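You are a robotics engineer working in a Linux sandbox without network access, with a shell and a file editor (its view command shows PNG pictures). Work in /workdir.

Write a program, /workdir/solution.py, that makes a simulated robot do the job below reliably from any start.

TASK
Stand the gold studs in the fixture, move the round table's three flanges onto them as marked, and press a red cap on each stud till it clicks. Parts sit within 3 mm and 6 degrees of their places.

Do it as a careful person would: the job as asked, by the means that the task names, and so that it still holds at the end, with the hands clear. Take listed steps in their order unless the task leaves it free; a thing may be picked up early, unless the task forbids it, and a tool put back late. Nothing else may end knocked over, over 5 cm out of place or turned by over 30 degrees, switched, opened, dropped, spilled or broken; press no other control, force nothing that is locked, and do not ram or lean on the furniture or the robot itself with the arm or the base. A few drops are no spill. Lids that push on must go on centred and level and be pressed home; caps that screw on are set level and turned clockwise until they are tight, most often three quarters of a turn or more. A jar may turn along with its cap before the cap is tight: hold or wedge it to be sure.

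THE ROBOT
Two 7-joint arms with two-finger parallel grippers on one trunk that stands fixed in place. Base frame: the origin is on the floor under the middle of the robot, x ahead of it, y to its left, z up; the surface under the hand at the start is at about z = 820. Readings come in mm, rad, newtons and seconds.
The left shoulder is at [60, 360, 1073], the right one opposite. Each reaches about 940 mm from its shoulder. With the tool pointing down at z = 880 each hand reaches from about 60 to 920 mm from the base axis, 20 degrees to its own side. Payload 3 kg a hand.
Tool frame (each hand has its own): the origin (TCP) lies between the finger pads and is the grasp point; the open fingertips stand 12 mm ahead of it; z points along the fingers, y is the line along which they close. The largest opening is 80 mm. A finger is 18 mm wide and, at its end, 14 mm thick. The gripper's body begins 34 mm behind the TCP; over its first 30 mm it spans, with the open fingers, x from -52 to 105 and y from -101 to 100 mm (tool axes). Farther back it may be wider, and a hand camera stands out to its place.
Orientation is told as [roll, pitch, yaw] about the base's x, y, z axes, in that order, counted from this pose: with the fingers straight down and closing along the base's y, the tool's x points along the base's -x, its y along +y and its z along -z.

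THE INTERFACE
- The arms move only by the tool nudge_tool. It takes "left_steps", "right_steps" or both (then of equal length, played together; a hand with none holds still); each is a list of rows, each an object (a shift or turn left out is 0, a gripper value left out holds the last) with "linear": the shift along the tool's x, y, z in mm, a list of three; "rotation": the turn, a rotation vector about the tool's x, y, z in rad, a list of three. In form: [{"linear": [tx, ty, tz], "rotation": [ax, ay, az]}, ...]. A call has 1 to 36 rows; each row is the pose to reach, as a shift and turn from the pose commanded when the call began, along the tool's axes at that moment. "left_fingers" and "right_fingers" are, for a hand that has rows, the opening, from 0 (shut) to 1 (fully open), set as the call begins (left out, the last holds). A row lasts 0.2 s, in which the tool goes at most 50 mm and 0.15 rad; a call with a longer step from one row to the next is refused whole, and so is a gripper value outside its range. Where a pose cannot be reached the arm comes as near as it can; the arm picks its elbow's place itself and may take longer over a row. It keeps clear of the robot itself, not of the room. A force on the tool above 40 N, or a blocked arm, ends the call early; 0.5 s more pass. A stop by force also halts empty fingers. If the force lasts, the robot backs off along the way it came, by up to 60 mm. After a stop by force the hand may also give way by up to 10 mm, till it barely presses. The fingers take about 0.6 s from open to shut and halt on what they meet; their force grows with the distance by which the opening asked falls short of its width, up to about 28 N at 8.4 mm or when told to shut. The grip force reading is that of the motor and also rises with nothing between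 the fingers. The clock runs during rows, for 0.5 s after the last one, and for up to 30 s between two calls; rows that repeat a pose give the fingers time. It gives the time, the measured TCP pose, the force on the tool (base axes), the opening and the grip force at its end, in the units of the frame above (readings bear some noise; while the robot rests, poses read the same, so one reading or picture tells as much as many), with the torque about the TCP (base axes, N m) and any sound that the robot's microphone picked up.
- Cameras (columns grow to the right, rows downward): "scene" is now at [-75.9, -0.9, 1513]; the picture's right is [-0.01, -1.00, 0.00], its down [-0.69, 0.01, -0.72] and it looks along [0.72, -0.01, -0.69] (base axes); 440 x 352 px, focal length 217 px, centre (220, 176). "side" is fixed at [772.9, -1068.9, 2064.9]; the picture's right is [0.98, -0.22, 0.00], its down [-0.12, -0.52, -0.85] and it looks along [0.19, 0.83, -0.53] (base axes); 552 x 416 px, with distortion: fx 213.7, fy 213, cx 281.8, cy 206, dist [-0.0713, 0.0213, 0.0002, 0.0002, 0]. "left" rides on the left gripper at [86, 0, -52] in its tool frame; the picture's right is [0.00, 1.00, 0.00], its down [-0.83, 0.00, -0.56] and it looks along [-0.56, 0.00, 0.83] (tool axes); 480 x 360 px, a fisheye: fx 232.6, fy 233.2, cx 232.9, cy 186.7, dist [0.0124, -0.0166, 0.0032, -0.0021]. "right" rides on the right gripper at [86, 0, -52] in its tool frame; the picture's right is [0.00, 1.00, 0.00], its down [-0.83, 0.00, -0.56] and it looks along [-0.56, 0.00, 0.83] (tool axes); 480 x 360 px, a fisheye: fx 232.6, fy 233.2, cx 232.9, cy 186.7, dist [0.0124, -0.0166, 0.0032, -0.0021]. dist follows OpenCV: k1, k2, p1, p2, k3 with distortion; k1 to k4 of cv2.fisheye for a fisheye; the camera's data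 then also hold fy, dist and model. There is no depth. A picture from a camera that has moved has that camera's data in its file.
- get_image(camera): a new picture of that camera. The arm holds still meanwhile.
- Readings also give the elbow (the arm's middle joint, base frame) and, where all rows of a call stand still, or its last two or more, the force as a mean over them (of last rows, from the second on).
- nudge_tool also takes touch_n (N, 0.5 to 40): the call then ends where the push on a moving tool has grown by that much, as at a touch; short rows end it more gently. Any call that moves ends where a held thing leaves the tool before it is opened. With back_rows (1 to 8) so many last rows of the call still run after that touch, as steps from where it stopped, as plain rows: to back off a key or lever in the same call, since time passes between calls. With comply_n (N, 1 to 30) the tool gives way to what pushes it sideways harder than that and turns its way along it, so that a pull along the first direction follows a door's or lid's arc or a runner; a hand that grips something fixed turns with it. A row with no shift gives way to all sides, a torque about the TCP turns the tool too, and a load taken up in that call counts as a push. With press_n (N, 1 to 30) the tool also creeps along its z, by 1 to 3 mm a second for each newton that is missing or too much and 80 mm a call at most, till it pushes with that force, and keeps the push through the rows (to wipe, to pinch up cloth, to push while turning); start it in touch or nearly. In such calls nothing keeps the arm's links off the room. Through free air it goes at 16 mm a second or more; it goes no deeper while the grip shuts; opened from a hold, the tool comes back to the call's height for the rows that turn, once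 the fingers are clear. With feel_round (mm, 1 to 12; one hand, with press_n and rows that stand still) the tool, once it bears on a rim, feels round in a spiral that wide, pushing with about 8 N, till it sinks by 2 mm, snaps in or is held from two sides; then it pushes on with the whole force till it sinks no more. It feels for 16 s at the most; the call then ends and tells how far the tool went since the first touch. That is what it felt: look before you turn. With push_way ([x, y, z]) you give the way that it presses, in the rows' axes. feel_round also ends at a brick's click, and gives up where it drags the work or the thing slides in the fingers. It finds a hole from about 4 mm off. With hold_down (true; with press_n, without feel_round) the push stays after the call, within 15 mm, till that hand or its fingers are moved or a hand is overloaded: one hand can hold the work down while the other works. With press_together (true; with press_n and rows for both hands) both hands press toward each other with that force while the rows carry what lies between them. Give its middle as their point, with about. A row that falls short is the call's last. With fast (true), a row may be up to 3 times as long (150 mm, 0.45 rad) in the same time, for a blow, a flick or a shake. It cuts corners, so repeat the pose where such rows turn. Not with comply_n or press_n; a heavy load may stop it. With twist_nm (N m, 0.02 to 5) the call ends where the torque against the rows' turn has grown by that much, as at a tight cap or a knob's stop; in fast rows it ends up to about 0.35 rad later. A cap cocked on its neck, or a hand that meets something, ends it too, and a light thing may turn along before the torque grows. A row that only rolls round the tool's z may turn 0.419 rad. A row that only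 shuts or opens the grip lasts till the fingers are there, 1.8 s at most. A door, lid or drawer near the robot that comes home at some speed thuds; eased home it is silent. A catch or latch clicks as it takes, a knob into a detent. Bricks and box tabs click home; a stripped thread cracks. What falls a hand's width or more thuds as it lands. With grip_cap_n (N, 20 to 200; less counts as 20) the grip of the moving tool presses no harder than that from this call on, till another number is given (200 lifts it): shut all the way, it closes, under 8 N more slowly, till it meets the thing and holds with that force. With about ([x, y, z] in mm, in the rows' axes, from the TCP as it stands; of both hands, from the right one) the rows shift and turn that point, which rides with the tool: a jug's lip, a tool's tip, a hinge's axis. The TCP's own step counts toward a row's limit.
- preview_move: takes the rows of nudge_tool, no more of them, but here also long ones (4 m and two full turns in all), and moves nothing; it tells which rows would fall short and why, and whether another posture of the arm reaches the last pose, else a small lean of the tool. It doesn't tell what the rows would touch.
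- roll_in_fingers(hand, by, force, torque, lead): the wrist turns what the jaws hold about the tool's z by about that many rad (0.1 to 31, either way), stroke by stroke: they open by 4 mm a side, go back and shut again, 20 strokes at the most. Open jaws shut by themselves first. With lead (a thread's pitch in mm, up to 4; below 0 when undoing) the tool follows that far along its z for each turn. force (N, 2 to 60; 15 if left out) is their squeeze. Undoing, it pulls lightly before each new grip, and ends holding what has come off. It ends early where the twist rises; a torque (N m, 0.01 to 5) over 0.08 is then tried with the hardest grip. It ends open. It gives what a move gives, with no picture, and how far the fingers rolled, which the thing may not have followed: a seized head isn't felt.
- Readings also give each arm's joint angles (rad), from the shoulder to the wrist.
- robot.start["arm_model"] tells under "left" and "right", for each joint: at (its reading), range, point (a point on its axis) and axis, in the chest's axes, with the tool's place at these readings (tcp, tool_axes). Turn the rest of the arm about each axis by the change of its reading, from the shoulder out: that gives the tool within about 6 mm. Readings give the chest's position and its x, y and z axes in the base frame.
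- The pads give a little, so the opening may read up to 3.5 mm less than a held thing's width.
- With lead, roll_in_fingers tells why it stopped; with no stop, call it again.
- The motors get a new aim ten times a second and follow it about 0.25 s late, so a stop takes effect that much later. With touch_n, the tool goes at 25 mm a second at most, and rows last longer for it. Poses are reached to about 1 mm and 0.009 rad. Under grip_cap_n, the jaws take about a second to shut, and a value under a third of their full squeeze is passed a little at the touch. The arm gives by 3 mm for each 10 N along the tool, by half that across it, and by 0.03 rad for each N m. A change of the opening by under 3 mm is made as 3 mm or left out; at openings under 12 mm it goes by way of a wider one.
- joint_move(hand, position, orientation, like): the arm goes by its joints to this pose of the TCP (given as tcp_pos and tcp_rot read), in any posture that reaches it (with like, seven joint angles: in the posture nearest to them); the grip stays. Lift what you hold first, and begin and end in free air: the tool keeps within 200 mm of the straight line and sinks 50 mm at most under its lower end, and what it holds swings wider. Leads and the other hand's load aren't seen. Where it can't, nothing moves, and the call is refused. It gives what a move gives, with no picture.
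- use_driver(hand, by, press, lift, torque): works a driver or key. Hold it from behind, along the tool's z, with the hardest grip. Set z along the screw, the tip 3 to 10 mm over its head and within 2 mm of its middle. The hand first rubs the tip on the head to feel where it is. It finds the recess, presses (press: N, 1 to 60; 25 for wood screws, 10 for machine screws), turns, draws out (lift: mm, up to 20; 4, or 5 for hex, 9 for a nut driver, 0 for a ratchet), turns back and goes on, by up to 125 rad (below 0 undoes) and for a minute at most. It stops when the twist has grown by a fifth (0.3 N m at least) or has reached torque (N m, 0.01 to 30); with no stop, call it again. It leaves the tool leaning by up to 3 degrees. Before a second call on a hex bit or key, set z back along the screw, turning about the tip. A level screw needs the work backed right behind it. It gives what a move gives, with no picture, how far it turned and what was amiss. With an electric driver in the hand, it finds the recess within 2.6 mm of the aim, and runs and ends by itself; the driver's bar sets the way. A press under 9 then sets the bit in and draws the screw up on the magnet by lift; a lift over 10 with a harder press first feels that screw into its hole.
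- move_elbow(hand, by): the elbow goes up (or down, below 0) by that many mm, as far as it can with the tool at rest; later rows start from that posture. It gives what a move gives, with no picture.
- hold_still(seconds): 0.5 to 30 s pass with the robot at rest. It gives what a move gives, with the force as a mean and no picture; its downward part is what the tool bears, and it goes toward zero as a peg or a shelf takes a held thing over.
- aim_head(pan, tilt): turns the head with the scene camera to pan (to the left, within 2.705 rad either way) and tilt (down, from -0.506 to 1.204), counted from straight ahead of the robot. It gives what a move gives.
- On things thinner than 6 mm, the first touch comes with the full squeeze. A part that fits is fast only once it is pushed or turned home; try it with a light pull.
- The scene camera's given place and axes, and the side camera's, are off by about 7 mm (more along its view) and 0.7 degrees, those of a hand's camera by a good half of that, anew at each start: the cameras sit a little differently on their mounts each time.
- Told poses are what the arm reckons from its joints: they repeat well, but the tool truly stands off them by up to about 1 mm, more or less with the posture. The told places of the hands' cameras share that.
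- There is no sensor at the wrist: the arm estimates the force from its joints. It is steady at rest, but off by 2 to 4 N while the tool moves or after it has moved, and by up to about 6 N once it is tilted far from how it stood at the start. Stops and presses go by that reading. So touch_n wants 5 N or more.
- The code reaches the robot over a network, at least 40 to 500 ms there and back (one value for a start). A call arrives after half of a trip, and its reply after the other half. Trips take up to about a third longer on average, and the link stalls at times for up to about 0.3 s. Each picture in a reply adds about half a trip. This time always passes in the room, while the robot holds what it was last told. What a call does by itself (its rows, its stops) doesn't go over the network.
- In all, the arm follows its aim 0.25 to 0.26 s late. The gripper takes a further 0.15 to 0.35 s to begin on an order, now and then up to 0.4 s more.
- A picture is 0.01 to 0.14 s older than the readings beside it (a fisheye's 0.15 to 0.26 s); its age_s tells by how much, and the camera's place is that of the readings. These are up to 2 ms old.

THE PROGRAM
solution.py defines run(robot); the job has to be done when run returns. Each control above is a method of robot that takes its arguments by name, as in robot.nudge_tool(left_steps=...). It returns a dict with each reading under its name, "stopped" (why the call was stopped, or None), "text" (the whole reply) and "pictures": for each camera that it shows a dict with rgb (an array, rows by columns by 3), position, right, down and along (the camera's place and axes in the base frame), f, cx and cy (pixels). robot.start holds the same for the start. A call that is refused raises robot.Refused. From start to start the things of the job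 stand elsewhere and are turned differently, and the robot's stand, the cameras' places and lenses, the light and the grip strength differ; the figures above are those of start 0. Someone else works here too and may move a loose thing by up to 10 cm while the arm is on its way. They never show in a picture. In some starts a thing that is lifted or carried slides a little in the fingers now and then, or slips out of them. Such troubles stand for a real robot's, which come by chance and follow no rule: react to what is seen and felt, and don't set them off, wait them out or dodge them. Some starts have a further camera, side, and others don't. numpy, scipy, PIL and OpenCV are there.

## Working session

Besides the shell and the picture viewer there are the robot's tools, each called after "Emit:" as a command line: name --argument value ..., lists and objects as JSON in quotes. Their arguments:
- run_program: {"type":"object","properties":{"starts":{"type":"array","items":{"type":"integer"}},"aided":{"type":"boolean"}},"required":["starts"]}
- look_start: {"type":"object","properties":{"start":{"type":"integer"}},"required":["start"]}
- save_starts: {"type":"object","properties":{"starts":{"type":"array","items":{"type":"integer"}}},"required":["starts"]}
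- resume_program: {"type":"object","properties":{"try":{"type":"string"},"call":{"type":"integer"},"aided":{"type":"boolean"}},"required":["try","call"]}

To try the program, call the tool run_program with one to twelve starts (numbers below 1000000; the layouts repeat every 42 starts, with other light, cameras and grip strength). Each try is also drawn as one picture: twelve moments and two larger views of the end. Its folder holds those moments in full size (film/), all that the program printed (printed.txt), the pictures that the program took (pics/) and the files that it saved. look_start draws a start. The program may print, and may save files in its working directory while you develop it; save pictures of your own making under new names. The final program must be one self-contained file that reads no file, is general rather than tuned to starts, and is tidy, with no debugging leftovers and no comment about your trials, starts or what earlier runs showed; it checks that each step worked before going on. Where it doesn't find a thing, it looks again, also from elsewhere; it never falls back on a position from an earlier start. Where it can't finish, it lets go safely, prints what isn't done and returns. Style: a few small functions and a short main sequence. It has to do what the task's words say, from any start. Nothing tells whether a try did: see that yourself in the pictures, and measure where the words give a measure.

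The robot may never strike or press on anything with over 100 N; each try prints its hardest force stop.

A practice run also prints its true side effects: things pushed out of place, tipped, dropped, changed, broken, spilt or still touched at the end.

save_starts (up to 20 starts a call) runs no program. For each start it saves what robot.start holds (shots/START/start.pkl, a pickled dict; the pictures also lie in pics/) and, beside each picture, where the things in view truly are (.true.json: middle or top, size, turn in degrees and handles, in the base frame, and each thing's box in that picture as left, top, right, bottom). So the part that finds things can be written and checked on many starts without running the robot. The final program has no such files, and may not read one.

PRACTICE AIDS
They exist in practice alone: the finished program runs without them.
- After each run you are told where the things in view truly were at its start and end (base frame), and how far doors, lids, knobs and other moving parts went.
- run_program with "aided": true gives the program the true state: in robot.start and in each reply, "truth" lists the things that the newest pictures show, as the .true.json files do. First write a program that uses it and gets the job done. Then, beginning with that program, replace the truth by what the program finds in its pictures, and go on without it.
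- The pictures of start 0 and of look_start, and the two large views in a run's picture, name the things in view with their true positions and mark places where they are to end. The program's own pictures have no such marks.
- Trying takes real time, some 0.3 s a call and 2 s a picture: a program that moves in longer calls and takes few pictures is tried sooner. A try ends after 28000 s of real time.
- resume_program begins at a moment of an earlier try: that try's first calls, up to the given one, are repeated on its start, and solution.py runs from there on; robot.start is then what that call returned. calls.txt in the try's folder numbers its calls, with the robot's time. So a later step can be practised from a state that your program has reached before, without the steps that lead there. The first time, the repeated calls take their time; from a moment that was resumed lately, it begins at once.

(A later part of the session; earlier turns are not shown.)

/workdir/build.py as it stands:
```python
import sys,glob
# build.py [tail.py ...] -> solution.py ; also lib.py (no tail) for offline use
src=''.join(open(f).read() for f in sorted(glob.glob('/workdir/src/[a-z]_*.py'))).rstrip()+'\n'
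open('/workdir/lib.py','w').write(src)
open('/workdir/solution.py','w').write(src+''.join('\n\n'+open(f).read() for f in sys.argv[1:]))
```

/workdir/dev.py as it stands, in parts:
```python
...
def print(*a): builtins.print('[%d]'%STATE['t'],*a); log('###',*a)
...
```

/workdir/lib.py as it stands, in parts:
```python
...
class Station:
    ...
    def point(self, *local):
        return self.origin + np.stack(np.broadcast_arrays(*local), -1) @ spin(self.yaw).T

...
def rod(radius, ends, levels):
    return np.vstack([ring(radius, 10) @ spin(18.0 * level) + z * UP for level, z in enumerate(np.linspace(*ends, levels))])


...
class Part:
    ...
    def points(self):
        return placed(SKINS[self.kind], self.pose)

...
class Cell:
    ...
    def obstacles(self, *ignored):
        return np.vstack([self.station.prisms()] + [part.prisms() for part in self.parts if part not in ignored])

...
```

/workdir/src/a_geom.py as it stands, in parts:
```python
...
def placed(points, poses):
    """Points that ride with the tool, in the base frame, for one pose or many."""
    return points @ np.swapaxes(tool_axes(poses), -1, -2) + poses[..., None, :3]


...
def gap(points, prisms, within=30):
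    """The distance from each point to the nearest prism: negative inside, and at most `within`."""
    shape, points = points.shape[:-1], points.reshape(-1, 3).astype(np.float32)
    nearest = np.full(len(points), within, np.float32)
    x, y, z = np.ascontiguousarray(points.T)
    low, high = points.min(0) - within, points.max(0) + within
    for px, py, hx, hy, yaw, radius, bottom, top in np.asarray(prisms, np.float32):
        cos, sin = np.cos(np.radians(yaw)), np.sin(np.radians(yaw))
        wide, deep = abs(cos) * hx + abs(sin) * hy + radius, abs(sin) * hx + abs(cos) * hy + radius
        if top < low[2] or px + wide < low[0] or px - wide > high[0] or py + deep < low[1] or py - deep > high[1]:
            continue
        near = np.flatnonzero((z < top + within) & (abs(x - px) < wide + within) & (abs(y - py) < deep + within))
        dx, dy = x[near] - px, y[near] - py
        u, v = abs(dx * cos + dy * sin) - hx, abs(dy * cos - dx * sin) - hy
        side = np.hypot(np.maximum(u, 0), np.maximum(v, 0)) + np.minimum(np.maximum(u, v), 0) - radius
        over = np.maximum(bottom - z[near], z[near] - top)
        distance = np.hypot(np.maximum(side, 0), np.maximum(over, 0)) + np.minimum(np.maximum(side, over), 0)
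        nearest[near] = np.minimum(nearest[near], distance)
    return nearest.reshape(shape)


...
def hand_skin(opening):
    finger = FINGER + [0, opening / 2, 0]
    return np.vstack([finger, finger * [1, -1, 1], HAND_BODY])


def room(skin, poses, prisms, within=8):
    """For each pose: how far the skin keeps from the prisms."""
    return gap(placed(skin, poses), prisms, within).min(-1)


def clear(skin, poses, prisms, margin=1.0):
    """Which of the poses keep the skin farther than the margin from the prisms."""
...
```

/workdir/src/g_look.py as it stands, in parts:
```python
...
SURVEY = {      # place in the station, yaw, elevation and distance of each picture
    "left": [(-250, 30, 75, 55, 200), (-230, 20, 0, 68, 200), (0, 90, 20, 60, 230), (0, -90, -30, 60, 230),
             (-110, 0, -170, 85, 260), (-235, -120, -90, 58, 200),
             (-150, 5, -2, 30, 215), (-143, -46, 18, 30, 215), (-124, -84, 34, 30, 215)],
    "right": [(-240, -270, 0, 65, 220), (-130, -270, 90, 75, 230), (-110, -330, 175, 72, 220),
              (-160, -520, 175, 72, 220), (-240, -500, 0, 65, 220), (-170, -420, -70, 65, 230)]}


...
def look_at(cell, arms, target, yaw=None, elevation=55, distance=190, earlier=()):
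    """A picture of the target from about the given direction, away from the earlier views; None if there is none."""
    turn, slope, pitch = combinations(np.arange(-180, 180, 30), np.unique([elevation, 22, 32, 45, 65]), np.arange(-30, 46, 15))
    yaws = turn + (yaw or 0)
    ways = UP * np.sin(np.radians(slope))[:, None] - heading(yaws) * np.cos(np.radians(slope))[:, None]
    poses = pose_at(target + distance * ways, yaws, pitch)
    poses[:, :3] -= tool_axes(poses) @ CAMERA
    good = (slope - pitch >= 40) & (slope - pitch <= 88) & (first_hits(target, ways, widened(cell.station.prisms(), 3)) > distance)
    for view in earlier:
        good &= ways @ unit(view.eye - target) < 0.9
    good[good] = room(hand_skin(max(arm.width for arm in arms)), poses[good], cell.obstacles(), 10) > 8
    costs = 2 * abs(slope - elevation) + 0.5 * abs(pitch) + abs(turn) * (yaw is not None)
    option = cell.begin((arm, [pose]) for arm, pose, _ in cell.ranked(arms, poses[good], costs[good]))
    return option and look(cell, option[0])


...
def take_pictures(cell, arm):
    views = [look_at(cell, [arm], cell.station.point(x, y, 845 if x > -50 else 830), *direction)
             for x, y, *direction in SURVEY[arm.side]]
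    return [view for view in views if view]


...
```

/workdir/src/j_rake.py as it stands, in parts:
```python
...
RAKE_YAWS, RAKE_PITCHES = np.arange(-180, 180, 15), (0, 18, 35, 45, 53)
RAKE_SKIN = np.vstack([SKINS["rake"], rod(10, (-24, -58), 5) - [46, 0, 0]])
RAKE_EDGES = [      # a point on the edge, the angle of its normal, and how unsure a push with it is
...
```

```bash
cd /workdir && cat t_survey.py | head -40; cat runs/022_start28/log.txt | head; cat /tmp/h0 /tmp/h1 | cut -c1-330
```

```text
def run(robot):
    c=Cell(robot); L,R=c.left,c.right
    c.park(R); L.move(pose_at([480,180,1150],0)); v=L.look(); score,c.station=spot_station(v); log(score,c.station.origin,c.station.yaw); S=c.station
    for x,y,yaw,el,d in [(-250,30,75,55,200),(-230,20,0,68,200),(-40,0,-20,65,270),(-110,0,-170,85,260),(-235,-120,-90,58,200)]:
        v=c.look_at(L,S.point(x,y,830),yaw,el,d); log(x,y,yaw,v is not None,np.array(L.joints))
    for b in (178,198,214):
        v=c.look_at(L,S.point(*(150*heading(b))[:2],830),b-180,30,215); log(b,v is not None,np.array(L.joints))
    for x,y,yaw,el,d in [(-240,-270,0,65,220),(-130,-270,90,75,230),(-110,-330,175,72,220),(-160,-520,175,72,220),(-180,-940,150,65,190),(-180,-940,90,75,190),(-240,-500,0,65,220),(-170,-420,-70,65,230)]:
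        v=c.look_at(R,S.point(x,y,830),yaw,el,d); log(x,y,yaw,v is not None,np.array(R.joints))
[  15|  15|c12|v3] Traceback (most recent call last):
  File "solution.py", line 1552, in run
    try: _run(Spy(robot))
         ~~~~^^^^^^^^^^^^
  File "solution.py", line 1467, in run
    work(cell)
    ~~~~^^^^^^
  File "solution.py", line 1448, in work
    survey(cell)
    ~~~~~~^^^^^^
0 2s m1.4 capL(-89,-185) ; noR capL(-212,-168) 0s ; m0.3 capL(-212,-168) 
2 2s R capL(-83,-229)->capL(-71,-196) l t-90 p18 z828 1s ; noR stud(-146,-46) 0s | LEFT stud(-146,-46)
4 3s noR capL(-95,-276) 0s ; noR stud(-144,-24) 0s ; m0.3 capL(-95,-276) ; noR stud(-144,-24) 0s | LEFT stud(-144,-24)
6 2s noR capL(-123,-92) 0s | LEFT capL(-123,-92)
8 1s noR stud(-101,-93) 0s | LEFT stud(-101,-93)
10 4s noR studL(-187,-157) 0s ; noR capL(-84,-179) 0s ; m0.3 capL(-84,-179) ; noR studL(-187,-157) 0s | LEFT studL(-187,-157)
12 4s R capL(-90,-254)->capL(-83,-288) l t-105 p18 z828 1s ; noR capL(-138,-106) 0s ; noR stud(-97,-141) 0s ; noR capL(-169,18) 0s | LEFT stud(-97,-141) capL(-138,-106) capL(-169,18)
14 4s noR capL(-97,-293) 0s ; noR studL(-88,-266) 1s ; noR capL(-163,-176) 0s ; noR stud(-125,-74) 0s | LEFT stud(-125,-74) capL(-163,-176) capL(-97,-293) studL(-88,-266)
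16 5s R capL(-93,-223)->capL(-93,-172) r t-90 p18 z828 1s ; noR capL(-93,-172) 0s ; noR stud(-129,-77) 0s ; m0.3 capL(-93,-172) ; noR stud(-129,-77) 0s | LEFT stud(-129,-77)
18 5s R studL(-93,-212)->studL(-93,-177) r t-105 p18 z828 1s ; noR stud(-138,-87) 0s | LEFT stud(-138,-87)
20 1s noR capL(-133,-119) 0s | LEFT capL(-133,-119)
22 1s noR capL(-92,-248) 0s | LEFT capL(-92,-248)
24 3s R studL(-93,-217)->studL(-86,-182) r t45 p0 z828 0s ; noR studL(-86,-182) 0s ; noR stud(-133,-68) 0s ; m0.3 studL(-86,-182) ; noR stud(-133,-68) 0s | LEFT stud(-133,-68)
26 7s noR capL(-131,-139) 0s ; noR capL(-150,-66) 0s ; m0.3 capL(-131,-139) ; noR capL(-150,-66) 0s | LEFT capL(-150,-66)
28 3s  
30 5s noR stud(-115,-113) 0s ; noR stud(-110,-56) 0s | LEFT stud(-115,-113) stud(-110,-56)
32 5s  
34 2s  
36 3s m1.4 studL(-89,-267) ; noR capL(-140,-52) 0s | LEFT capL(-140,-52)
38 3s R capL(-88,-212)->capL(-74,-188) r t-105 p35 z834 1s ; noR capL(-74,-188) 0s ; noR stud(-121,-89) 0s ; m0.3 capL(-74,-188) ; noR stud(-121,-89) 0s | LEFT stud(-121,-89)
40 1s noR capL(-122,-121) 0s ; noR stud(-87,-121) 0s ; noR stud(-115,-38) 0s | LEFT stud(-87,-121) capL(-122,-121) stud(-115,-38)
1 2s  
3 4s noR capL(-160,-50) 0s ; noR stud(-102,-90) 0s | LEFT capL(-160,-50) stud(-102,-90)
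5 1s  
7 2s noR stud(-95,-99) 0s | LEFT stud(-95,-99)
9 4s noR stud(-157,-9) 0s | LEFT stud(-157,-9)
11 3s  
13 0s  
15 5s noR stud(-91,-148) 1s | LEFT stud(-91,-148)
17 4s R studL(-94,-215)->studL(-87,-180) r t75 p0 z828 1s ; noR studL(-87,-180) 0s ; noR capL(-117,-142) 0s ; m0.3 studL(-87,-180) ; noR capL(-117,-142) 0s | LEFT capL(-117,-142)
19 4s noR capL(-129,-134) 0s ; noR stud(-108,-69) 0s | LEFT capL(-129,-134) stud(-108,-69)
21 1s noR stud(-132,-82) 0s ; noR stud(-124,-32) 0s | LEFT stud(-132,-82) stud(-124,-32)
23 2s noR stud(-160,-35) 0s | LEFT stud(-160,-35)
25 4s R studL(-100,-215)->studL(-100,-172) r t90 p0 z828 0s ; R studL(-100,-172)->studL(-89,-173) r t75 p18 z828 1s 
27 3s noR capL(-91,-274) 1s ; noR stud(-147,-59) 0s | LEFT stud(-147,-59) capL(-91,-274)
29 2s  
31 7s m1.4 studL(-165,-324) ; R capL(-85,-198)->capL(-85,-187) r t-105 p35 z828 1s ; noR capL(-85,-187) 0s ; noR capL(-150,-114) 0s ; noR stud(-105,-122) 0s ; m0.3 capL(-85,-187) ; noR capL(-150,-114) 0s ; noR stud(-105,-122) 0s | LEFT stud(-105,-122) capL(-150,-114)
33 4s m1.4 capL(-94,-279) ; m1.4 capL(-180,-156) 
35 1s noR capL(-118,-114) 0s | LEFT capL(-118,-114)
37 5s m1.4 studL(-79,-274) 
39 1s  
41 2s noR capL(-145,-98) 0s ; noR stud(-89,-107) 0s | LEFT capL(-145,-98) stud(-89,-107)
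```

```bash
cd /workdir && python - <<'EOF'
def sub(f,a,b):
    s=open(f).read(); assert s.count(a)>=1,(f,a); open(f,'w').write(s.replace(a,b,1))
sub('src/j_rake.py','rod(10, (-24, -58), 5)','rod(10, (-14, -30), 3)')
sub('src/g_look.py','''    "left": [(-250, 30, 75, 55, 200), (-230, 20, 0, 68, 200), (0, 90, 20, 60, 230), (0, -90, -30, 60, 230),
             (-110, 0, -170, 85, 260), (-235, -120, -90, 58, 200),
             (-150, 5, -2, 30, 215), (-143, -46, 18, 30, 215), (-124, -84, 34, 30, 215)],
    "right": [(-240, -270, 0, 65, 220), (-130, -270, 90, 75, 230), (-110, -330, 175, 72, 220),
              (-160, -520, 175, 72, 220), (-240, -500, 0, 65, 220), (-170, -420, -70, 65, 230)]}
''','''    "left": [(-250, 30, 830, 75, 55, 200), (-230, 20, 840, 0, 68, 200), (-30, 80, 895, 20, 60, 200),
             (-30, -80, 895, -30, 60, 200), (-110, 0, 895, -170, 85, 200), (-235, -120, 840, -90, 58, 200),
             (-150, 5, 830, -2, 30, 215), (-143, -46, 830, 18, 30, 215), (-124, -84, 830, 34, 30, 215)],
    "right": [(-240, -270, 830, 0, 65, 220), (-105, -270, 830, 90, 75, 230), (-110, -330, 830, 175, 72, 220),
              (-160, -520, 830, 175, 72, 220), (-240, -500, 830, 0, 65, 220), (-170, -420, 830, -70, 65, 230)]}
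''')
sub('src/g_look.py','''    views = [look_at(cell, [arm], cell.station.point(x, y, 845 if x > -50 else 830), *direction)
             for x, y, *direction in SURVEY[arm.side]]''','''    views = [look_at(cell, [arm], cell.station.point(x, y, z), *direction) for x, y, z, *direction in SURVEY[arm.side]]''')
sub('src/g_look.py','''    good[good] = room(hand_skin(max(arm.width for arm in arms)), poses[good], cell.obstacles(), 10) > 8''','''    good[good] = clear(hand_skin(max(arm.width for arm in arms)), poses[good], cell.obstacles(), 8)''')
sub('src/a_geom.py','''    low, high = points.min(0) - within, points.max(0) + within''','''    low, high = points.min(0, initial=1e4) - within, points.max(0, initial=-1e4) + within''')
sub('src/a_geom.py','''    return gap(placed(skin, poses), prisms, within).min(-1)''','''    return gap(placed(skin, poses), prisms, within).min(-1, initial=within)''')
EOF
python build.py dev.py; (OMP_NUM_THREADS=1 python t_grasp.py 0 > /tmp/h0 2>&1 &) ; (OMP_NUM_THREADS=1 python t_grasp.py 1 > /tmp/h1 2>&1 &)
```

```text
(no output)
```

Emit:
run_program --starts '[28,32]' --aided true

```text
start 28: the program ran to its end; ended at 1546 s after 1079 calls; force stops 0; side effects: none; picture: runs/023_start28/film.png
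truly, at the start (base frame, mm): gold stud middle [664.0, -210.0, 838.0], turned 58.0 degrees; gold stud middle [602.0, -104.0, 843.0], turned -90.0 degrees; gold stud middle [716.0, -45.0, 838.0], turned 106.0 degrees; gold stud middle [680.0, -282.0, 838.0], turned -75.0 degrees; gold stud middle [727.0, 98.0, 838.0], turned 165.0 degrees; gold stud middle [551.0, -253.0, 838.0], turned -63.0 degrees; brass flange middle [792.0, 168.0, 893.0], turned 113.0 degrees; copper flange middle [840.0, 363.0, 893.0], turned 113.0 degrees; blue flange middle [687.0, 275.0, 891.0], turned -90.0 degrees; red thread cap middle [704.0, -226.0, 827.0], turned -165.0 degrees; red thread cap middle [554.0, -197.0, 835.0], turned 62.0 degrees; red thread cap middle [549.0, -337.0, 827.0], turned -145.0 degrees; red thread cap middle [641.0, -274.0, 827.0], turned 179.0 degrees; red thread cap middle [617.0, -66.0, 835.0], turned -144.0 degrees; red thread cap middle [564.0, 48.0, 827.0], turned 123.0 degrees; round table power switch middle [631.0, 52.0, 872.0], turned to 0.0 degrees (shut 0.0, open 90.0)
truly, at the end (base frame, mm): gold stud middle [576.0, 129.0, 851.0], turned 0.0 degrees; gold stud middle [575.0, 378.0, 851.0], turned -60.0 degrees; gold stud middle [576.0, 221.0, 851.0], turned -18.0 degrees; gold stud middle [576.0, 346.0, 851.0], turned -105.0 degrees; brass flange middle [575.0, 425.0, 839.0], turned 91.0 degrees; copper flange middle [576.0, 300.0, 839.0], turned 90.0 degrees; blue flange middle [575.0, 176.0, 839.0], turned -90.0 degrees; red thread cap middle [576.0, 129.0, 860.0], turned 14.0 degrees; red thread cap middle [576.0, 346.0, 860.0], turned 119.0 degrees; red thread cap middle [575.0, 378.0, 860.0], turned 109.0 degrees; red thread cap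 middle [576.0, 254.0, 860.0], turned -26.0 degrees; red thread cap middle [576.0, 221.0, 860.0], turned 49.0 degrees; zinc-plated flange middle [613.0, 634.0, 839.0], turned -177.0 degrees; blackened flange middle [613.0, 634.0, 833.0], turned 93.0 degrees; green tray middle [613.0, 634.0, 840.0], turned -87.0 degrees; bare studded flange middle [635.0, -665.0, 837.0], turned -98.0 degrees
truly, parts that move: round table power switch turns from 0 (shut) to 90 (open) degrees: 0 at the start, 0 to 0 on the way, 0 at the end; small round table turns from 0 (shut) to 360 (open) degrees: -0 at the start, -0 to -0 on the way, -0 at the end; round table index button slides from 0 (shut) to 4 (open) mm: -0 at the start, -0 to -0 on the way, -0 at the end; gauge plunger slides from 0 (shut) to 70 (open) mm: 0 at the start, 0 to 0 on the way, 0 at the end; scale tare button slides from 0 (shut) to 4 (open) mm: -0 at the start, -0 to -0 on the way, -0 at the end; scale power button slides from 0 (shut) to 4 (open) mm: -0 at the start, -0 to -0 on the way, -0 at the end
[286] Setback: a cap has slipped out
[579] Setback: a stud is not where it was
[660] Setback: a stud has slipped out
[741] Setback: the left hand did not get there (stopped in row 4 (left hand): the held thing left the tool; the commanded pose is now the measured one)
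[1131] Setback: the left hand did not get there (stopped in row 1 (left hand): the held thing left the tool; the commanded pose is now the measured one)
[1357] Setback: a cap is not where it was
[1539] Done.

start 32: the program ran to its end; ended at 4382 s after 2897 calls; force stops 1, the hardest at 40 N; side effects: none; picture: runs/023_start32/film.png
truly, at the start (base frame, mm): gold stud middle [485.0, -287.0, 838.0], turned -100.0 degrees; gold stud middle [541.0, -52.0, 838.0], turned 123.0 degrees; gold stud middle [542.0, 181.0, 838.0], turned -122.0 degrees; gold stud middle [540.0, -127.0, 838.0], turned 0.0 degrees; gold stud middle [431.0, -263.0, 838.0], turned -155.0 degrees; gold stud middle [502.0, -212.0, 843.0], turned -90.0 degrees; brass flange middle [781.0, 140.0, 894.0], turned -127.0 degrees; copper flange middle [700.0, 383.0, 893.0], turned -94.0 degrees; blue flange middle [592.0, 316.0, 894.0], turned 91.0 degrees; red thread cap middle [599.0, -223.0, 827.0], turned 169.0 degrees; red thread cap middle [434.0, 82.0, 827.0], turned 6.0 degrees; red thread cap middle [488.0, -79.0, 835.0], turned -84.0 degrees; red thread cap middle [444.0, 36.0, 827.0], turned -92.0 degrees; red thread cap middle [477.0, -344.0, 827.0], turned 170.0 degrees; red thread cap middle [551.0, -237.0, 827.0], turned 176.0 degrees; gauge plunger middle [803.0, -315.0, 1027.0], slid to 0.0 (shut 0.0, open 70.0)
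truly, at the end (base frame, mm): gold stud middle [476.0, 253.0, 851.0], turned 34.0 degrees; gold stud middle [476.0, 345.0, 851.0], turned 57.0 degrees; gold stud middle [475.0, 378.0, 851.0], turned -169.0 degrees; brass flange middle [474.0, 425.0, 839.0], turned 90.0 degrees; copper flange middle [475.0, 300.0, 839.0], turned -90.0 degrees; blue flange middle [475.0, 175.0, 839.0], turned 91.0 degrees; red thread cap middle [476.0, 345.0, 860.0], turned 135.0 degrees; red thread cap middle [476.0, 129.0, 860.0], turned -139.0 degrees; red thread cap middle [476.0, 253.0, 860.0], turned 14.0 degrees; red thread cap middle [475.0, 220.0, 860.0], turned -9.0 degrees; red thread cap middle [475.0, 378.0, 860.0], turned 112.0 degrees; zinc-plated flange middle [559.0, 625.0, 839.0], turned 178.0 degrees; blackened flange middle [559.0, 625.0, 833.0], turned 88.0 degrees; green tray middle [559.0, 625.0, 840.0], turned -92.0 degrees; steel flange middle [559.0, 625.0, 827.0], turned -90.0 degrees; brass nut middle [617.0, -504.0, 830.0], turned -87.0 degrees
truly, parts that move: gauge plunger slides from 0 (shut) to 70 (open) mm: 0 at the start, 0 to 0 on the way, 0 at the end; round table power switch turns from 0 (shut) to 90 (open) degrees: 0 at the start, 0 to 0 on the way, 0 at the end; small round table turns from 0 (shut) to 360 (open) degrees: 0 at the start, 0 to 0 on the way, -0 at the end; round table index button slides from 0 (shut) to 4 (open) mm: -0 at the start, -0 to -0 on the way, -0 at the end; scale power button slides from 0 (shut) to 4 (open) mm: -0 at the start, -0 to -0 on the way, -0 at the end; scale tare button slides from 0 (shut) to 4 (open) mm: -0 at the start, -0 to -0 on the way, -0 at the end; scale pan slides from 0 (shut) to 8 (open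) mm: -0 at the start, -0 to -0 on the way, -0 at the end; arbor press ram slides from 0 (shut) to 42 (open) mm: 0 at the start, 0 to 0 on the way, 0 at the end
[324] Setback: a cap was not made out
[371] Setback: a cap was not made out
[416] Setback: a cap was not made out
[511] Setback: a cap was not made out
[605] Setback: a cap was not made out
[700] Setback: a cap was not made out
[744] Setback: a cap was not made out
[791] Setback: a cap was not made out
[873] Setback: a cap was not made out
[917] Setback: a cap was not made out
[1000] Setback: a cap was not made out
[1084] Setback: a cap was not made out
[1126] Setback: a cap was not made out
[1169] Setback: a cap was not made out
[1264] Setback: a cap was not made out
[1344] Setback: a cap was not made out
[1425] Setback: a cap was not made out
[1520] Setback: a cap was not made out
[1597] Setback: a cap was not made out
[1641] Setback: a cap was not made out
[1684] Setback: a cap was not made out
[1766] Setback: a cap was not made out
[1808] Setback: a cap was not made out
[1891] Setback: a cap was not made out
[1935] Setback: a cap was not made out
[2007] Setback: a cap was not made out
[2078] Setback: a cap was not made out
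[2120] Setback: a cap was not made out
[2229] Setback: a cap was not made out
[2274] Setback: a cap was not made out
[2397] Setback: a cap is not where it was
[2442] Setback: a cap was not made out
[2597] Setback: a cap was not made out
[2679] Setback: a cap was not made out
[2847] Setback: a cap was not made out
[2959] Setback: a cap was not made out
[3002] Setback: a cap was not made out
[3082] Setback: a cap was not made out
[3125] Setback: a cap was not made out
[3204] Setback: a cap was not made out
[3294] Setback: a cap was not made out
[3387] Setback: a cap was not made out
[3487] Setback: a cap was not made out
[3818] Setback: the fingers missed a brass
[3934] Setback: a copper was not made out
[4374] Done.
```

```bash
cd /workdir; cut -c1-210 runs/023_start28/log.txt | sed -n 1,75p
```

```text
[  44|  48|c40|v10] calibrate left [815.8 274.7   0. ] -0.08 0.93 [-1.1  0.9  2.1  0.   0.1 -0.4]
[  83|  81|c67|v16] calibrate right [815.4 274.5   0. ] -0.03 0.93 [-5.4 -1.2 -1.1  0.2  0.4  0.1]
[  83|  96|c67|v16] review 15 lacking [] brass[ -22.5 -107.8  892.2  112.     0. ] copper[ 23.8  87.6 895.8 111.2   0. ] blue[-127.9    0.5  892.1   90.2    0. ] stud[-263.6 -527.8  838.5    0.     0. ] stud[-2
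[  83|  96|c67|v16] tidy  cap[-265.9 -611.6  827.   125.3  -90. ] 2.4 
[ 107| 112|c71|v16]  nudge r {'right_fingers': np.float64(0.36)} @ [-262.9 -617.3  923.1] F [-1.  -0.9 -0.2] w 28.6 stop: None  
[ 110| 114|c74|v17]  confirm cap[-266.7 -610.3  827.   126.   -90. ] sup 1.00 0.96 err [-0.8  1.9  0. ] tyaw -145.0 tilt 90
[ 110| 114|c74|v17]  grasp  right cap[-266.7 -610.3  827.   126.   -90. ] [ 551.7 -340.   836.6  125.3  -30. ] 14.0 
[ 113| 116|c75|v17]   nudge r {'touch_n': 7} @ [-262.6 -615.4  836.2] F [-1.1 -1.   0.2] w 28.6 stop: None  
[ 114| 118|c76|v17]   nudge r {'right_fingers': 0.0} @ [-263.1 -615.3  836.5] F [-0.6 -1.2  0.5] w 13.0 stop: None  
[ 117| 122|c79|v18]  examine True cap[-264.9 -611.1  869.1  115.5  -89.3] grip [  0.1  -0.   11.   -9.5 -59.6] err [0.  2.  0.1] tyaw -148.0 tilt 89
[ 117| 122|c79|v18]  set_aside  right 
[ 125| 132|c83|v18]   nudge r {'touch_n': 6} @ [-434.6 -426.4  839.8] F [-0.6 -0.5 -1.7] w 13.0 stop: None  
[ 126| 133|c84|v18]   nudge r {'right_fingers': 0.35} @ [-434.6 -426.4  839.9] F [-0.6 -0.6 -1.7] w 27.8 stop: None  
[ 129| 136|c87|v19]   confirm cap[-430.2 -432.4  832.   110.7    0. ] sup 1.00 0.86 err [ 0.9 -0.   0. ] tyaw 135.0 tilt 0
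[ 129| 136|c87|v19] tidy  cap[-173.1 -548.1  827.    88.3  -90. ] 2.4 
[ 135| 141|c90|v19]  nudge r {'right_fingers': np.float64(0.36)} @ [-173.1 -543.8  924.2] F [ 0.9 -1.2 -0.5] w 27.8 stop: None  
[ 137| 144|c93|v20]  confirm cap[-173.1 -547.7  827.    89.8  -90. ] sup 1.00 0.95 err [0.8 1.3 0. ] tyaw 179.0 tilt 90
[ 137| 144|c93|v20]  grasp  right cap[-173.1 -547.7  827.    89.8  -90. ] [ 642.  -266.7  835.9   88.3   17. ] 14.0 
[ 140| 145|c94|v20]   nudge r {'touch_n': 7} @ [-173.3 -542.5  835.5] F [ 1.3 -3.1 -0.5] w 27.8 stop: None  
[ 142| 146|c95|v20]   nudge r {'right_fingers': 0.0} @ [-173.3 -542.5  835.7] F [ 1.4 -2.3 -0.6] w 13.0 stop: None  
[ 144| 150|c98|v21]  examine True cap[-173.8 -547.1  869.6   88.7  -89.5] grip [   2.4    0.     9.8    0.7 -106.8] err [ 0.2  1.9 -0.4] tyaw 178.0 tilt 90
[ 144| 150|c98|v21]  set_aside  right 
[ 153| 159|c102|v21]   nudge r {'touch_n': 6} @ [-432.3 -275.8  836.1] F [ 1.1 -1.  -1. ] w 13.0 stop: None  
[ 154| 161|c103|v21]   nudge r {'right_fingers': 0.35} @ [-432.3 -275.9  836.1] F [ 1.  -1.1 -0.9] w 27.8 stop: None  
[ 157| 163|c106|v22]   confirm cap[-429.6 -279.8  827.   120.6  -90. ] sup 1.00 0.91 err [-0.2  1.6  0. ] tyaw -150.0 tilt 90
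[ 157| 163|c106|v22] tidy  cap[-429.6 -279.8  827.   120.6  -90. ] 2.4 
[ 163| 171|c109|v22]  nudge r {'right_fingers': np.float64(0.36)} @ [-426.5 -285.   924.2] F [-0.1 -1.1  0.2] w 27.8 stop: None  
[ 165| 173|c112|v23]  confirm cap[-430.2 -278.9  827.   119.9  -90. ] sup 1.00 0.98 err [-0.8  2.5  0. ] tyaw -150.0 tilt 90
[ 165| 173|c112|v23]  grasp  right cap[-430.2 -278.9  827.   119.9  -90. ] [388.2  -8.7 836.6 120.6 -30. ] 14.0 
[ 168| 175|c113|v23]   nudge r {'touch_n': 7} @ [-426.9 -283.8  836.3] F [-0.2 -2.   1.6] w 27.8 stop: None  
[ 170| 176|c114|v23]   nudge r {'right_fingers': 0.0} @ [-426.9 -283.8  836.3] F [-0.3 -2.   1.5] w 13.0 stop: None  
[ 172| 181|c117|v24]  examine True cap[-427.9 -283.7  869.2  109.1  -90. ] grip [  3.   -0.    9.  -11.4 -60. ] err [ 1.5 -0.4 -0.8] tyaw -150.0 tilt 90
[ 172| 181|c117|v24]  set_aside  right 
[ 181| 192|c121|v24]   nudge r {'touch_n': 6} @ [-434.3 -272.6  837.2] F [ 0.1 -2.2 -1.3] w 12.7 stop: None  
[ 182| 193|c122|v24]   nudge r {'right_fingers': 0.35} @ [-434.4 -272.5  837.3] F [ 0.1 -2.2 -1.2] w 27.8 stop: None  
[ 185| 197|c125|v25]   confirm cap[-430.3 -277.7  832.   108.5    0. ] sup 1.00 0.90 err [ 1.1 -0.3  0. ] tyaw 140.0 tilt 0
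[ 185| 197|c125|v25] tidy  stud[-135.1 -557.   838.5    0.     0. ] 2.4 
[ 191| 203|c128|v25]  nudge r {'right_fingers': np.float64(0.31)} @ [-135.7 -556.7  936.6] F [ 0.3 -2.2 -1. ] w 24.7 stop: None  
[ 194| 205|c131|v26]  confirm stud[-135.1 -556.5  838.5    0.     0. ] sup 1.00 0.92 err [-0.1  0.5  0.5] tyaw -75.0 tilt 0
[ 194| 205|c131|v26]  grasp  right stud[-135.1 -556.5  838.5    0.     0. ] [ 679.9 -281.5  847.5  120.     0. ] 10.0 
[ 197| 208|c132|v26]   nudge r {'touch_n': 7} @ [-134.9 -556.2  847.3] F [ 1.1 -1.6  0.8] w 24.7 stop: None  
[ 198| 209|c133|v26]   nudge r {'right_fingers': 0.0} @ [-134.9 -556.1  847.3] F [ 0.8 -1.9  0.3] w 8.6 stop: None  
[ 200| 211|c134|v26]  set_aside  right 
[ 208| 221|c138|v26]   nudge r {'touch_n': 6} @ [-430.9 -345.6  847.5] F [ 0.8 -1.8  0.3] w 8.6 stop: None  
[ 209| 222|c139|v26]   nudge r {'right_fingers': 0.3} @ [-430.9 -345.6  847.5] F [ 0.6 -1.5  0.5] w 23.8 stop: None  
[ 212| 225|c142|v27]   confirm stud[-430.5 -345.6  838.5    0.1    0. ] sup 1.00 0.92 err [0.8 0.7 0.5] tyaw -75.0 tilt 0
[ 212| 225|c142|v27] tidy  cap[-261.3 -471.8  835.3  333.2  -90.2] 2.4 
[ 228| 237|c147|v27]  nudge l {'left_fingers': np.float64(0.36)} @ [-268.6 -469.8  932.1] F [-1.4 -1.9  2.6] w 28.6 stop: None  
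[ 230| 240|c150|v28]  confirm cap[-261.3 -472.6  835.3  512.4  -89.8] sup 1.00 0.89 err [-0.2 -0.5  0.3] tyaw 62.0 tilt 90
[ 244| 254|c155|v28]  nudge r {'right_fingers': np.float64(0.36)} @ [-257.6 -475.9  930.9] F [ 0.  -0.4 -1.4] w 28.8 stop: None  
[ 246| 256|c158|v29]  confirm cap[-262.2 -471.3  835.3  511.7  -89.8] sup 1.00 0.97 err [-1.1  0.9  0.3] tyaw 62.0 tilt 90
[ 246| 256|c158|v29]  grasp  right cap[-262.2 -471.3  835.3  511.7  -89.8] [ 558.2 -198.9  844.9  152.4  -30. ] 14.0 
[ 250| 258|c159|v29]   nudge r {'touch_n': 7} @ [-256.8 -474.3  845.1] F [ 1.1 -1.2  0.4] w 28.8 stop: None  
[ 251| 260|c160|v29]   nudge r {'right_fingers': 0.0} @ [-257.1 -473.8  845.4] F [-3.  -1.9  2.8] w 13.4 stop: None  
[ 254| 264|c163|v30]  examine False cap[-277.6 -468.7  876.   514.5  -89.6] grip [-14.5   0.   20.  362.  -59.7] err [-16.5   5.4  -5. ] tyaw 152.0 tilt 85
[ 254| 264|c163|v30]  set_aside  right 
[ 261| 273|c167|v30]   nudge r {'touch_n': 6} @ [-433.5 -384.8  856.3] F [ 0.6 -1.5 -0.9] w 13.2 stop: None  
[ 263| 275|c168|v30]   nudge r {'right_fingers': 0.35} @ [-433.6 -384.8  856.4] F [ 0.6 -1.5 -1. ] w 28.3 stop: None  
[ 265| 277|c171|v31]   confirm cap[-431.  -387.5  832.   481.9    0. ] sup 1.00 0.83 err [1.2 0.9 0. ] tyaw 120.0 tilt 0
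[ 265| 277|c171|v31] tidy  cap[-110.7 -501.3  827.   286.   -90. ] 2.4 
[ 274| 283|c176|v31]  nudge r {'right_fingers': np.float64(0.51)} @ [-118.8 -497.2  923.4] F [ 0.9 -1.8  0.1] w 41.3 stop: None  
[ 276| 286|c179|v32]  confirm cap[-111.7 -500.5  827.   286.   -90. ] sup 1.00 0.94 err [-0.6  0.3  0. ] tyaw -165.0 tilt 90
[ 276| 286|c179|v32]  grasp  right cap[-111.7 -500.5  827.   286.   -90. ] [ 696.2 -220.3  836.8  143.5  -12. ] 26.0 
[ 279| 288|c180|v32]   nudge r {'touch_n': 7} @ [-118.6 -495.7  836.6] F [ 1.3 -1.7  0.8] w 41.3 stop: None  
[ 281| 290|c181|v32]   nudge r {'right_fingers': 0.0} @ [-118.7 -495.8  836.6] F [ 1.1 -1.8  1.5] w 12.5 stop: None  
[ 282| 291|c182|v32]   nudge r {} @ [-118.4 -495.2  879.3] F [-1.3 -0.7 -0.9] w 0.0 stop: stopped in row 4 (right hand): the held thing left the tool; the comma  
[ 284| 294|c185|v33]  examine False cap[-116.5 -496.   869.8  226.   -90.4] grip [  3.3   0.    9.2  82.5 -78.3] err [-18.4  63.9  42.8] tyaw -79.0 tilt 90
[ 284| 294|c185|v33]  set_aside  right 
[ 286| 295|c187|v33] ### Setback: a cap has slipped out
[ 286| 295|c187|v33] recover  
[ 288| 296|c189|v33]  look_round  [ 697.3 -219.9  835. ] 
[ 302| 308|c201|v35]   review 2 lacking [] stud[-264.5 -527.2  838.5    0.     0. ] stud[-151.4 -484.   838.5    0.     0. ] stud[ -99.2 -319.3  838.5    0.     0. ] cap[ -98.7 -559.1  827.    11.   -90. ]
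[ 302| 308|c201|v35] tidy  cap[ -98.7 -559.1  827.    11.   -90. ] 2.4 
[ 312| 314|c206|v35]  nudge r {'right_fingers': np.float64(0.41)} @ [-109.  -559.4  920.9] F [-0.2 -0.4 -0.8] w 33.1 stop: None  
[ 315| 317|c209|v36]  confirm cap[ -97.  -559.3  827.    10.3  -90. ] sup 1.00 0.91 err [1.  0.6 0. ] tyaw -79.0 tilt 90
```

```bash
cd /workdir && cat /tmp/h0 /tmp/h1 | cut -c1-420 | sed 's/ [0-9]*s ;/;/g'
```

```text
0 2s m1.4 capL(-89,-185) ; noR capL(-212,-168); m0.3 capL(-212,-168) 
2 3s R capL(-83,-229)->capL(-71,-196) l t-90 p18 z828; R stud(-146,-46)->stud(-183,18) l t-30 p18 z828 2s 
4 10s noR capL(-95,-276); R stud(-144,-24)->stud(-173,27) l t-30 p18 z828; noR capL(-95,-276); R stud(-173,27)->stud(-190,6) l t15 p35 z828; noR capL(-95,-276); m0.3 capL(-95,-276) 
6 23s R capL(-123,-92)->capL(-130,-134) r t45 p35 z828; R capL(-130,-134)->capL(-139,-128) r t-60 p35 z828; R capL(-139,-128)->capL(-172,-116) r t-165 p0 z834 2s 
8 4s R stud(-101,-93)->stud(-51,-178) l t30 p35 z834 2s 
10 6s noR studL(-187,-157); R capL(-84,-179)->capL(-80,-189) l t60 p35 z828; m1.4 capL(-80,-189) ; noR studL(-187,-157) 0s | LEFT studL(-187,-157)
12 9s R capL(-90,-254)->capL(-83,-288) l t-105 p18 z828; R capL(-138,-106)->capL(-142,-132) r t45 p35 z828; R stud(-97,-141)->stud(-75,-178) r t-150 p0 z828; R capL(-169,18)->capL(-190,56) r t-45 p35 z828 1s 
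14 8s noR capL(-97,-293); noR studL(-88,-266); noR capL(-163,-176); R stud(-125,-74)->stud(-135,-132) r t45 p35 z828; noR capL(-97,-293); noR studL(-88,-266); noR capL(-163,-176) 0s | LEFT capL(-163,-176) capL(-97,-293) studL(-88,-266)
16 8s R capL(-93,-223)->capL(-93,-172) r t-90 p18 z828; R capL(-93,-172)->capL(-66,-194) l t45 p18 z828; R stud(-129,-77)->stud(-139,-135) r t30 p45 z828 2s 
18 11s R studL(-93,-212)->studL(-93,-177) r t-105 p18 z828; R stud(-138,-87)->stud(-145,-129) r t45 p45 z828 1s 
20 2s R capL(-133,-119)->capL(-172,-86) l t30 p18 z828 1s 
22 2s noR capL(-92,-248) 0s | LEFT capL(-92,-248)
24 5s R studL(-93,-217)->studL(-86,-182) r t45 p0 z828; R studL(-86,-182)->studL(-78,-189) l t45 p18 z828; m1.4 studL(-78,-189) ; R stud(-133,-68)->stud(-143,-126) r t30 p35 z828 1s 
26 12s R capL(-131,-139)->capL(-147,-129) l t45 p18 z834; R capL(-150,-66)->capL(-187,-20) l t150 p0 z828 1s 
28 4s  
30 25s R stud(-115,-113)->stud(-77,-177) l t-150 p0 z834; m1.4 stud(-77,-177) ; R stud(-110,-56)->stud(-121,-121) r t30 p35 z828; R stud(-121,-121)->stud(-128,-139) r t45 p45 z828 2s 
32 4s  
34 2s  
36 4s m1.4 studL(-89,-267) ; R capL(-140,-52)->capL(-185,26) l t-30 p18 z828 1s 
38 16s R capL(-88,-212)->capL(-74,-188) r t-105 p35 z834; R capL(-74,-188)->capL(-58,-198) l t90 p35 z828; noR capL(-58,-198); R stud(-121,-89)->stud(-129,-139) l t45 p35 z828; noR capL(-58,-198); m0.3 capL(-58,-198) 
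40 40s R capL(-122,-121)->capL(-122,-148) r t30 p35 z828; R capL(-122,-148)->capL(-129,-139) l t-90 p35 z828; noR capL(-129,-139); R stud(-87,-121)->stud(-112,-111) l t-45 p18 z828; noR capL(-129,-139); R stud(-112,-111)->stud(-112,-122) r t30 p18 z828; noR capL(-129,-139); R stud(-112,-122)->stud(-121,-117) l t-45 p35 z834; noR capL(-129,-139); noR stud(-121,-117); R stud(-115
1 2s  
3 6s R capL(-160,-50)->capL(-177,-97) r t30 p45 z828; R stud(-102,-90)->stud(-187,-40) l t-30 p18 z834 1s 
5 1s  
7 4s R stud(-95,-99)->stud(-49,-177) r t30 p35 z834 2s 
9 6s R stud(-157,-9)->stud(-182,35) l t-45 p35 z828 3s 
11 4s  
13 0s  
15 7s R stud(-91,-148)->stud(-73,-178) l t45 p18 z828 2s 
17 9s R studL(-94,-215)->studL(-87,-180) r t75 p0 z828; noR studL(-87,-180); noR capL(-117,-142); m0.3 studL(-87,-180) ; R capL(-117,-142)->capL(-154,-120) l t15 p18 z834 3s 
19 16s R capL(-129,-134)->capL(-147,-130) l t-45 p18 z834; R stud(-108,-69)->stud(-108,-168) r t0 p53 z828 5s 
21 24s R stud(-132,-82)->stud(-149,-51) l t15 p18 z828; R stud(-149,-51)->stud(-170,-34) l t0 p18 z828; R stud(-124,-32)->stud(-124,-139) r t15 p53 z828 7s 
23 6s R stud(-160,-35)->stud(-181,2) l t-30 p18 z828 3s 
25 5s R studL(-100,-215)->studL(-100,-172) r t90 p0 z828; R studL(-100,-172)->studL(-69,-189) l t-150 p0 z828; m1.4 studL(-69,-189) 
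27 10s noR capL(-91,-274); R stud(-147,-59)->stud(-158,-124) r t30 p35 z828; noR capL(-91,-274) 1s | LEFT capL(-91,-274)
29 2s  
31 33s m1.4 studL(-165,-324) ; R capL(-85,-198)->capL(-85,-187) r t-105 p35 z828; noR capL(-85,-187); R capL(-150,-114)->capL(-159,-130) l t60 p35 z828; noR capL(-85,-187); R stud(-105,-122)->stud(-79,-166) l t30 p18 z828; noR capL(-85,-187); R stud(-79,-166)->stud(-72,-174) l t45 p35 z828; noR capL(-85,-187); noR stud(-72,-174); m0.3 capL(-85,-187) ; m0.3 stud(-72,-174) 
33 4s m1.4 capL(-94,-279) ; m1.4 capL(-180,-156) 
35 5s R capL(-118,-114)->capL(-136,-110) l t-30 p18 z828; R capL(-136,-110)->capL(-184,-93) l t30 p18 z828 1s 
37 4s m1.4 studL(-79,-274) 
39 1s  
41 4s R capL(-145,-98)->capL(-156,-130) r t60 p45 z828; R stud(-89,-107)->stud(-181,-53) l t-30 p18 z834 1s 
```

```bash
cd /workdir && ls -la --time-style=full-iso runs/023_start28/{view000.pkl,log.txt,film.png} runs/023_start32/{view000.pkl,log.txt,film.png}; tail -n1 runs/023_start28/log.txt runs/023_start32/log.txt; nproc; python - <<'EOF'
import collections
for r in ('28','32'):
    L=[l.split() for l in open(f'runs/023_start{r}/calls.txt')]
    d=collections.Counter(); n=collections.Counter(); t0=0
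    for l in L:
        try: t=float(l[1])
        except: continue
        d[l[3]]+=t-t0; n[l[3]]+=1; t0=t
    print({k:(n[k],round(d[k])) for k in d})
EOF
du -sh runs; df -h /workdir | tail -1
```

```text
-rw-r--r-- 1 agent agent 1581677 1970-01-01 00:00:00.000000000 +0000 runs/023_start28/film.png
-rw-r--r-- 1 agent agent   59959 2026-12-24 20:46:16.026066176 +0000 runs/023_start28/log.txt
-rw-r--r-- 1 agent agent  521521 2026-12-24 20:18:41.081796558 +0000 runs/023_start28/view000.pkl
-rw-r--r-- 1 agent agent 1533612 1970-01-01 00:00:00.000000000 +0000 runs/023_start32/film.png
-rw-r--r-- 1 agent agent  137934 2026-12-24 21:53:16.723063361 +0000 runs/023_start32/log.txt
-rw-r--r-- 1 agent agent  521521 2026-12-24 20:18:41.381921183 +0000 runs/023_start32/view000.pkl
==> runs/023_start28/log.txt <==
[1539|1659|c1077|v147] ### Done.

==> runs/023_start32/log.txt <==
[4375|5679|c2895|v500] ### Done.
2
{'joint_move': (6, 19), 'nudge_tool': (617, 1194), 'hold_still': (159, 187), 'get_image': (147, 25), 'preview_move': (150, 121)}
{'joint_move': (8, 30), 'nudge_tool': (1323, 2491), 'hold_still': (590, 758), 'get_image': (500, 134), 'preview_move': (476, 968)}
993M	runs
/dev/vda        252G  2.9G   79G   4% /
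```

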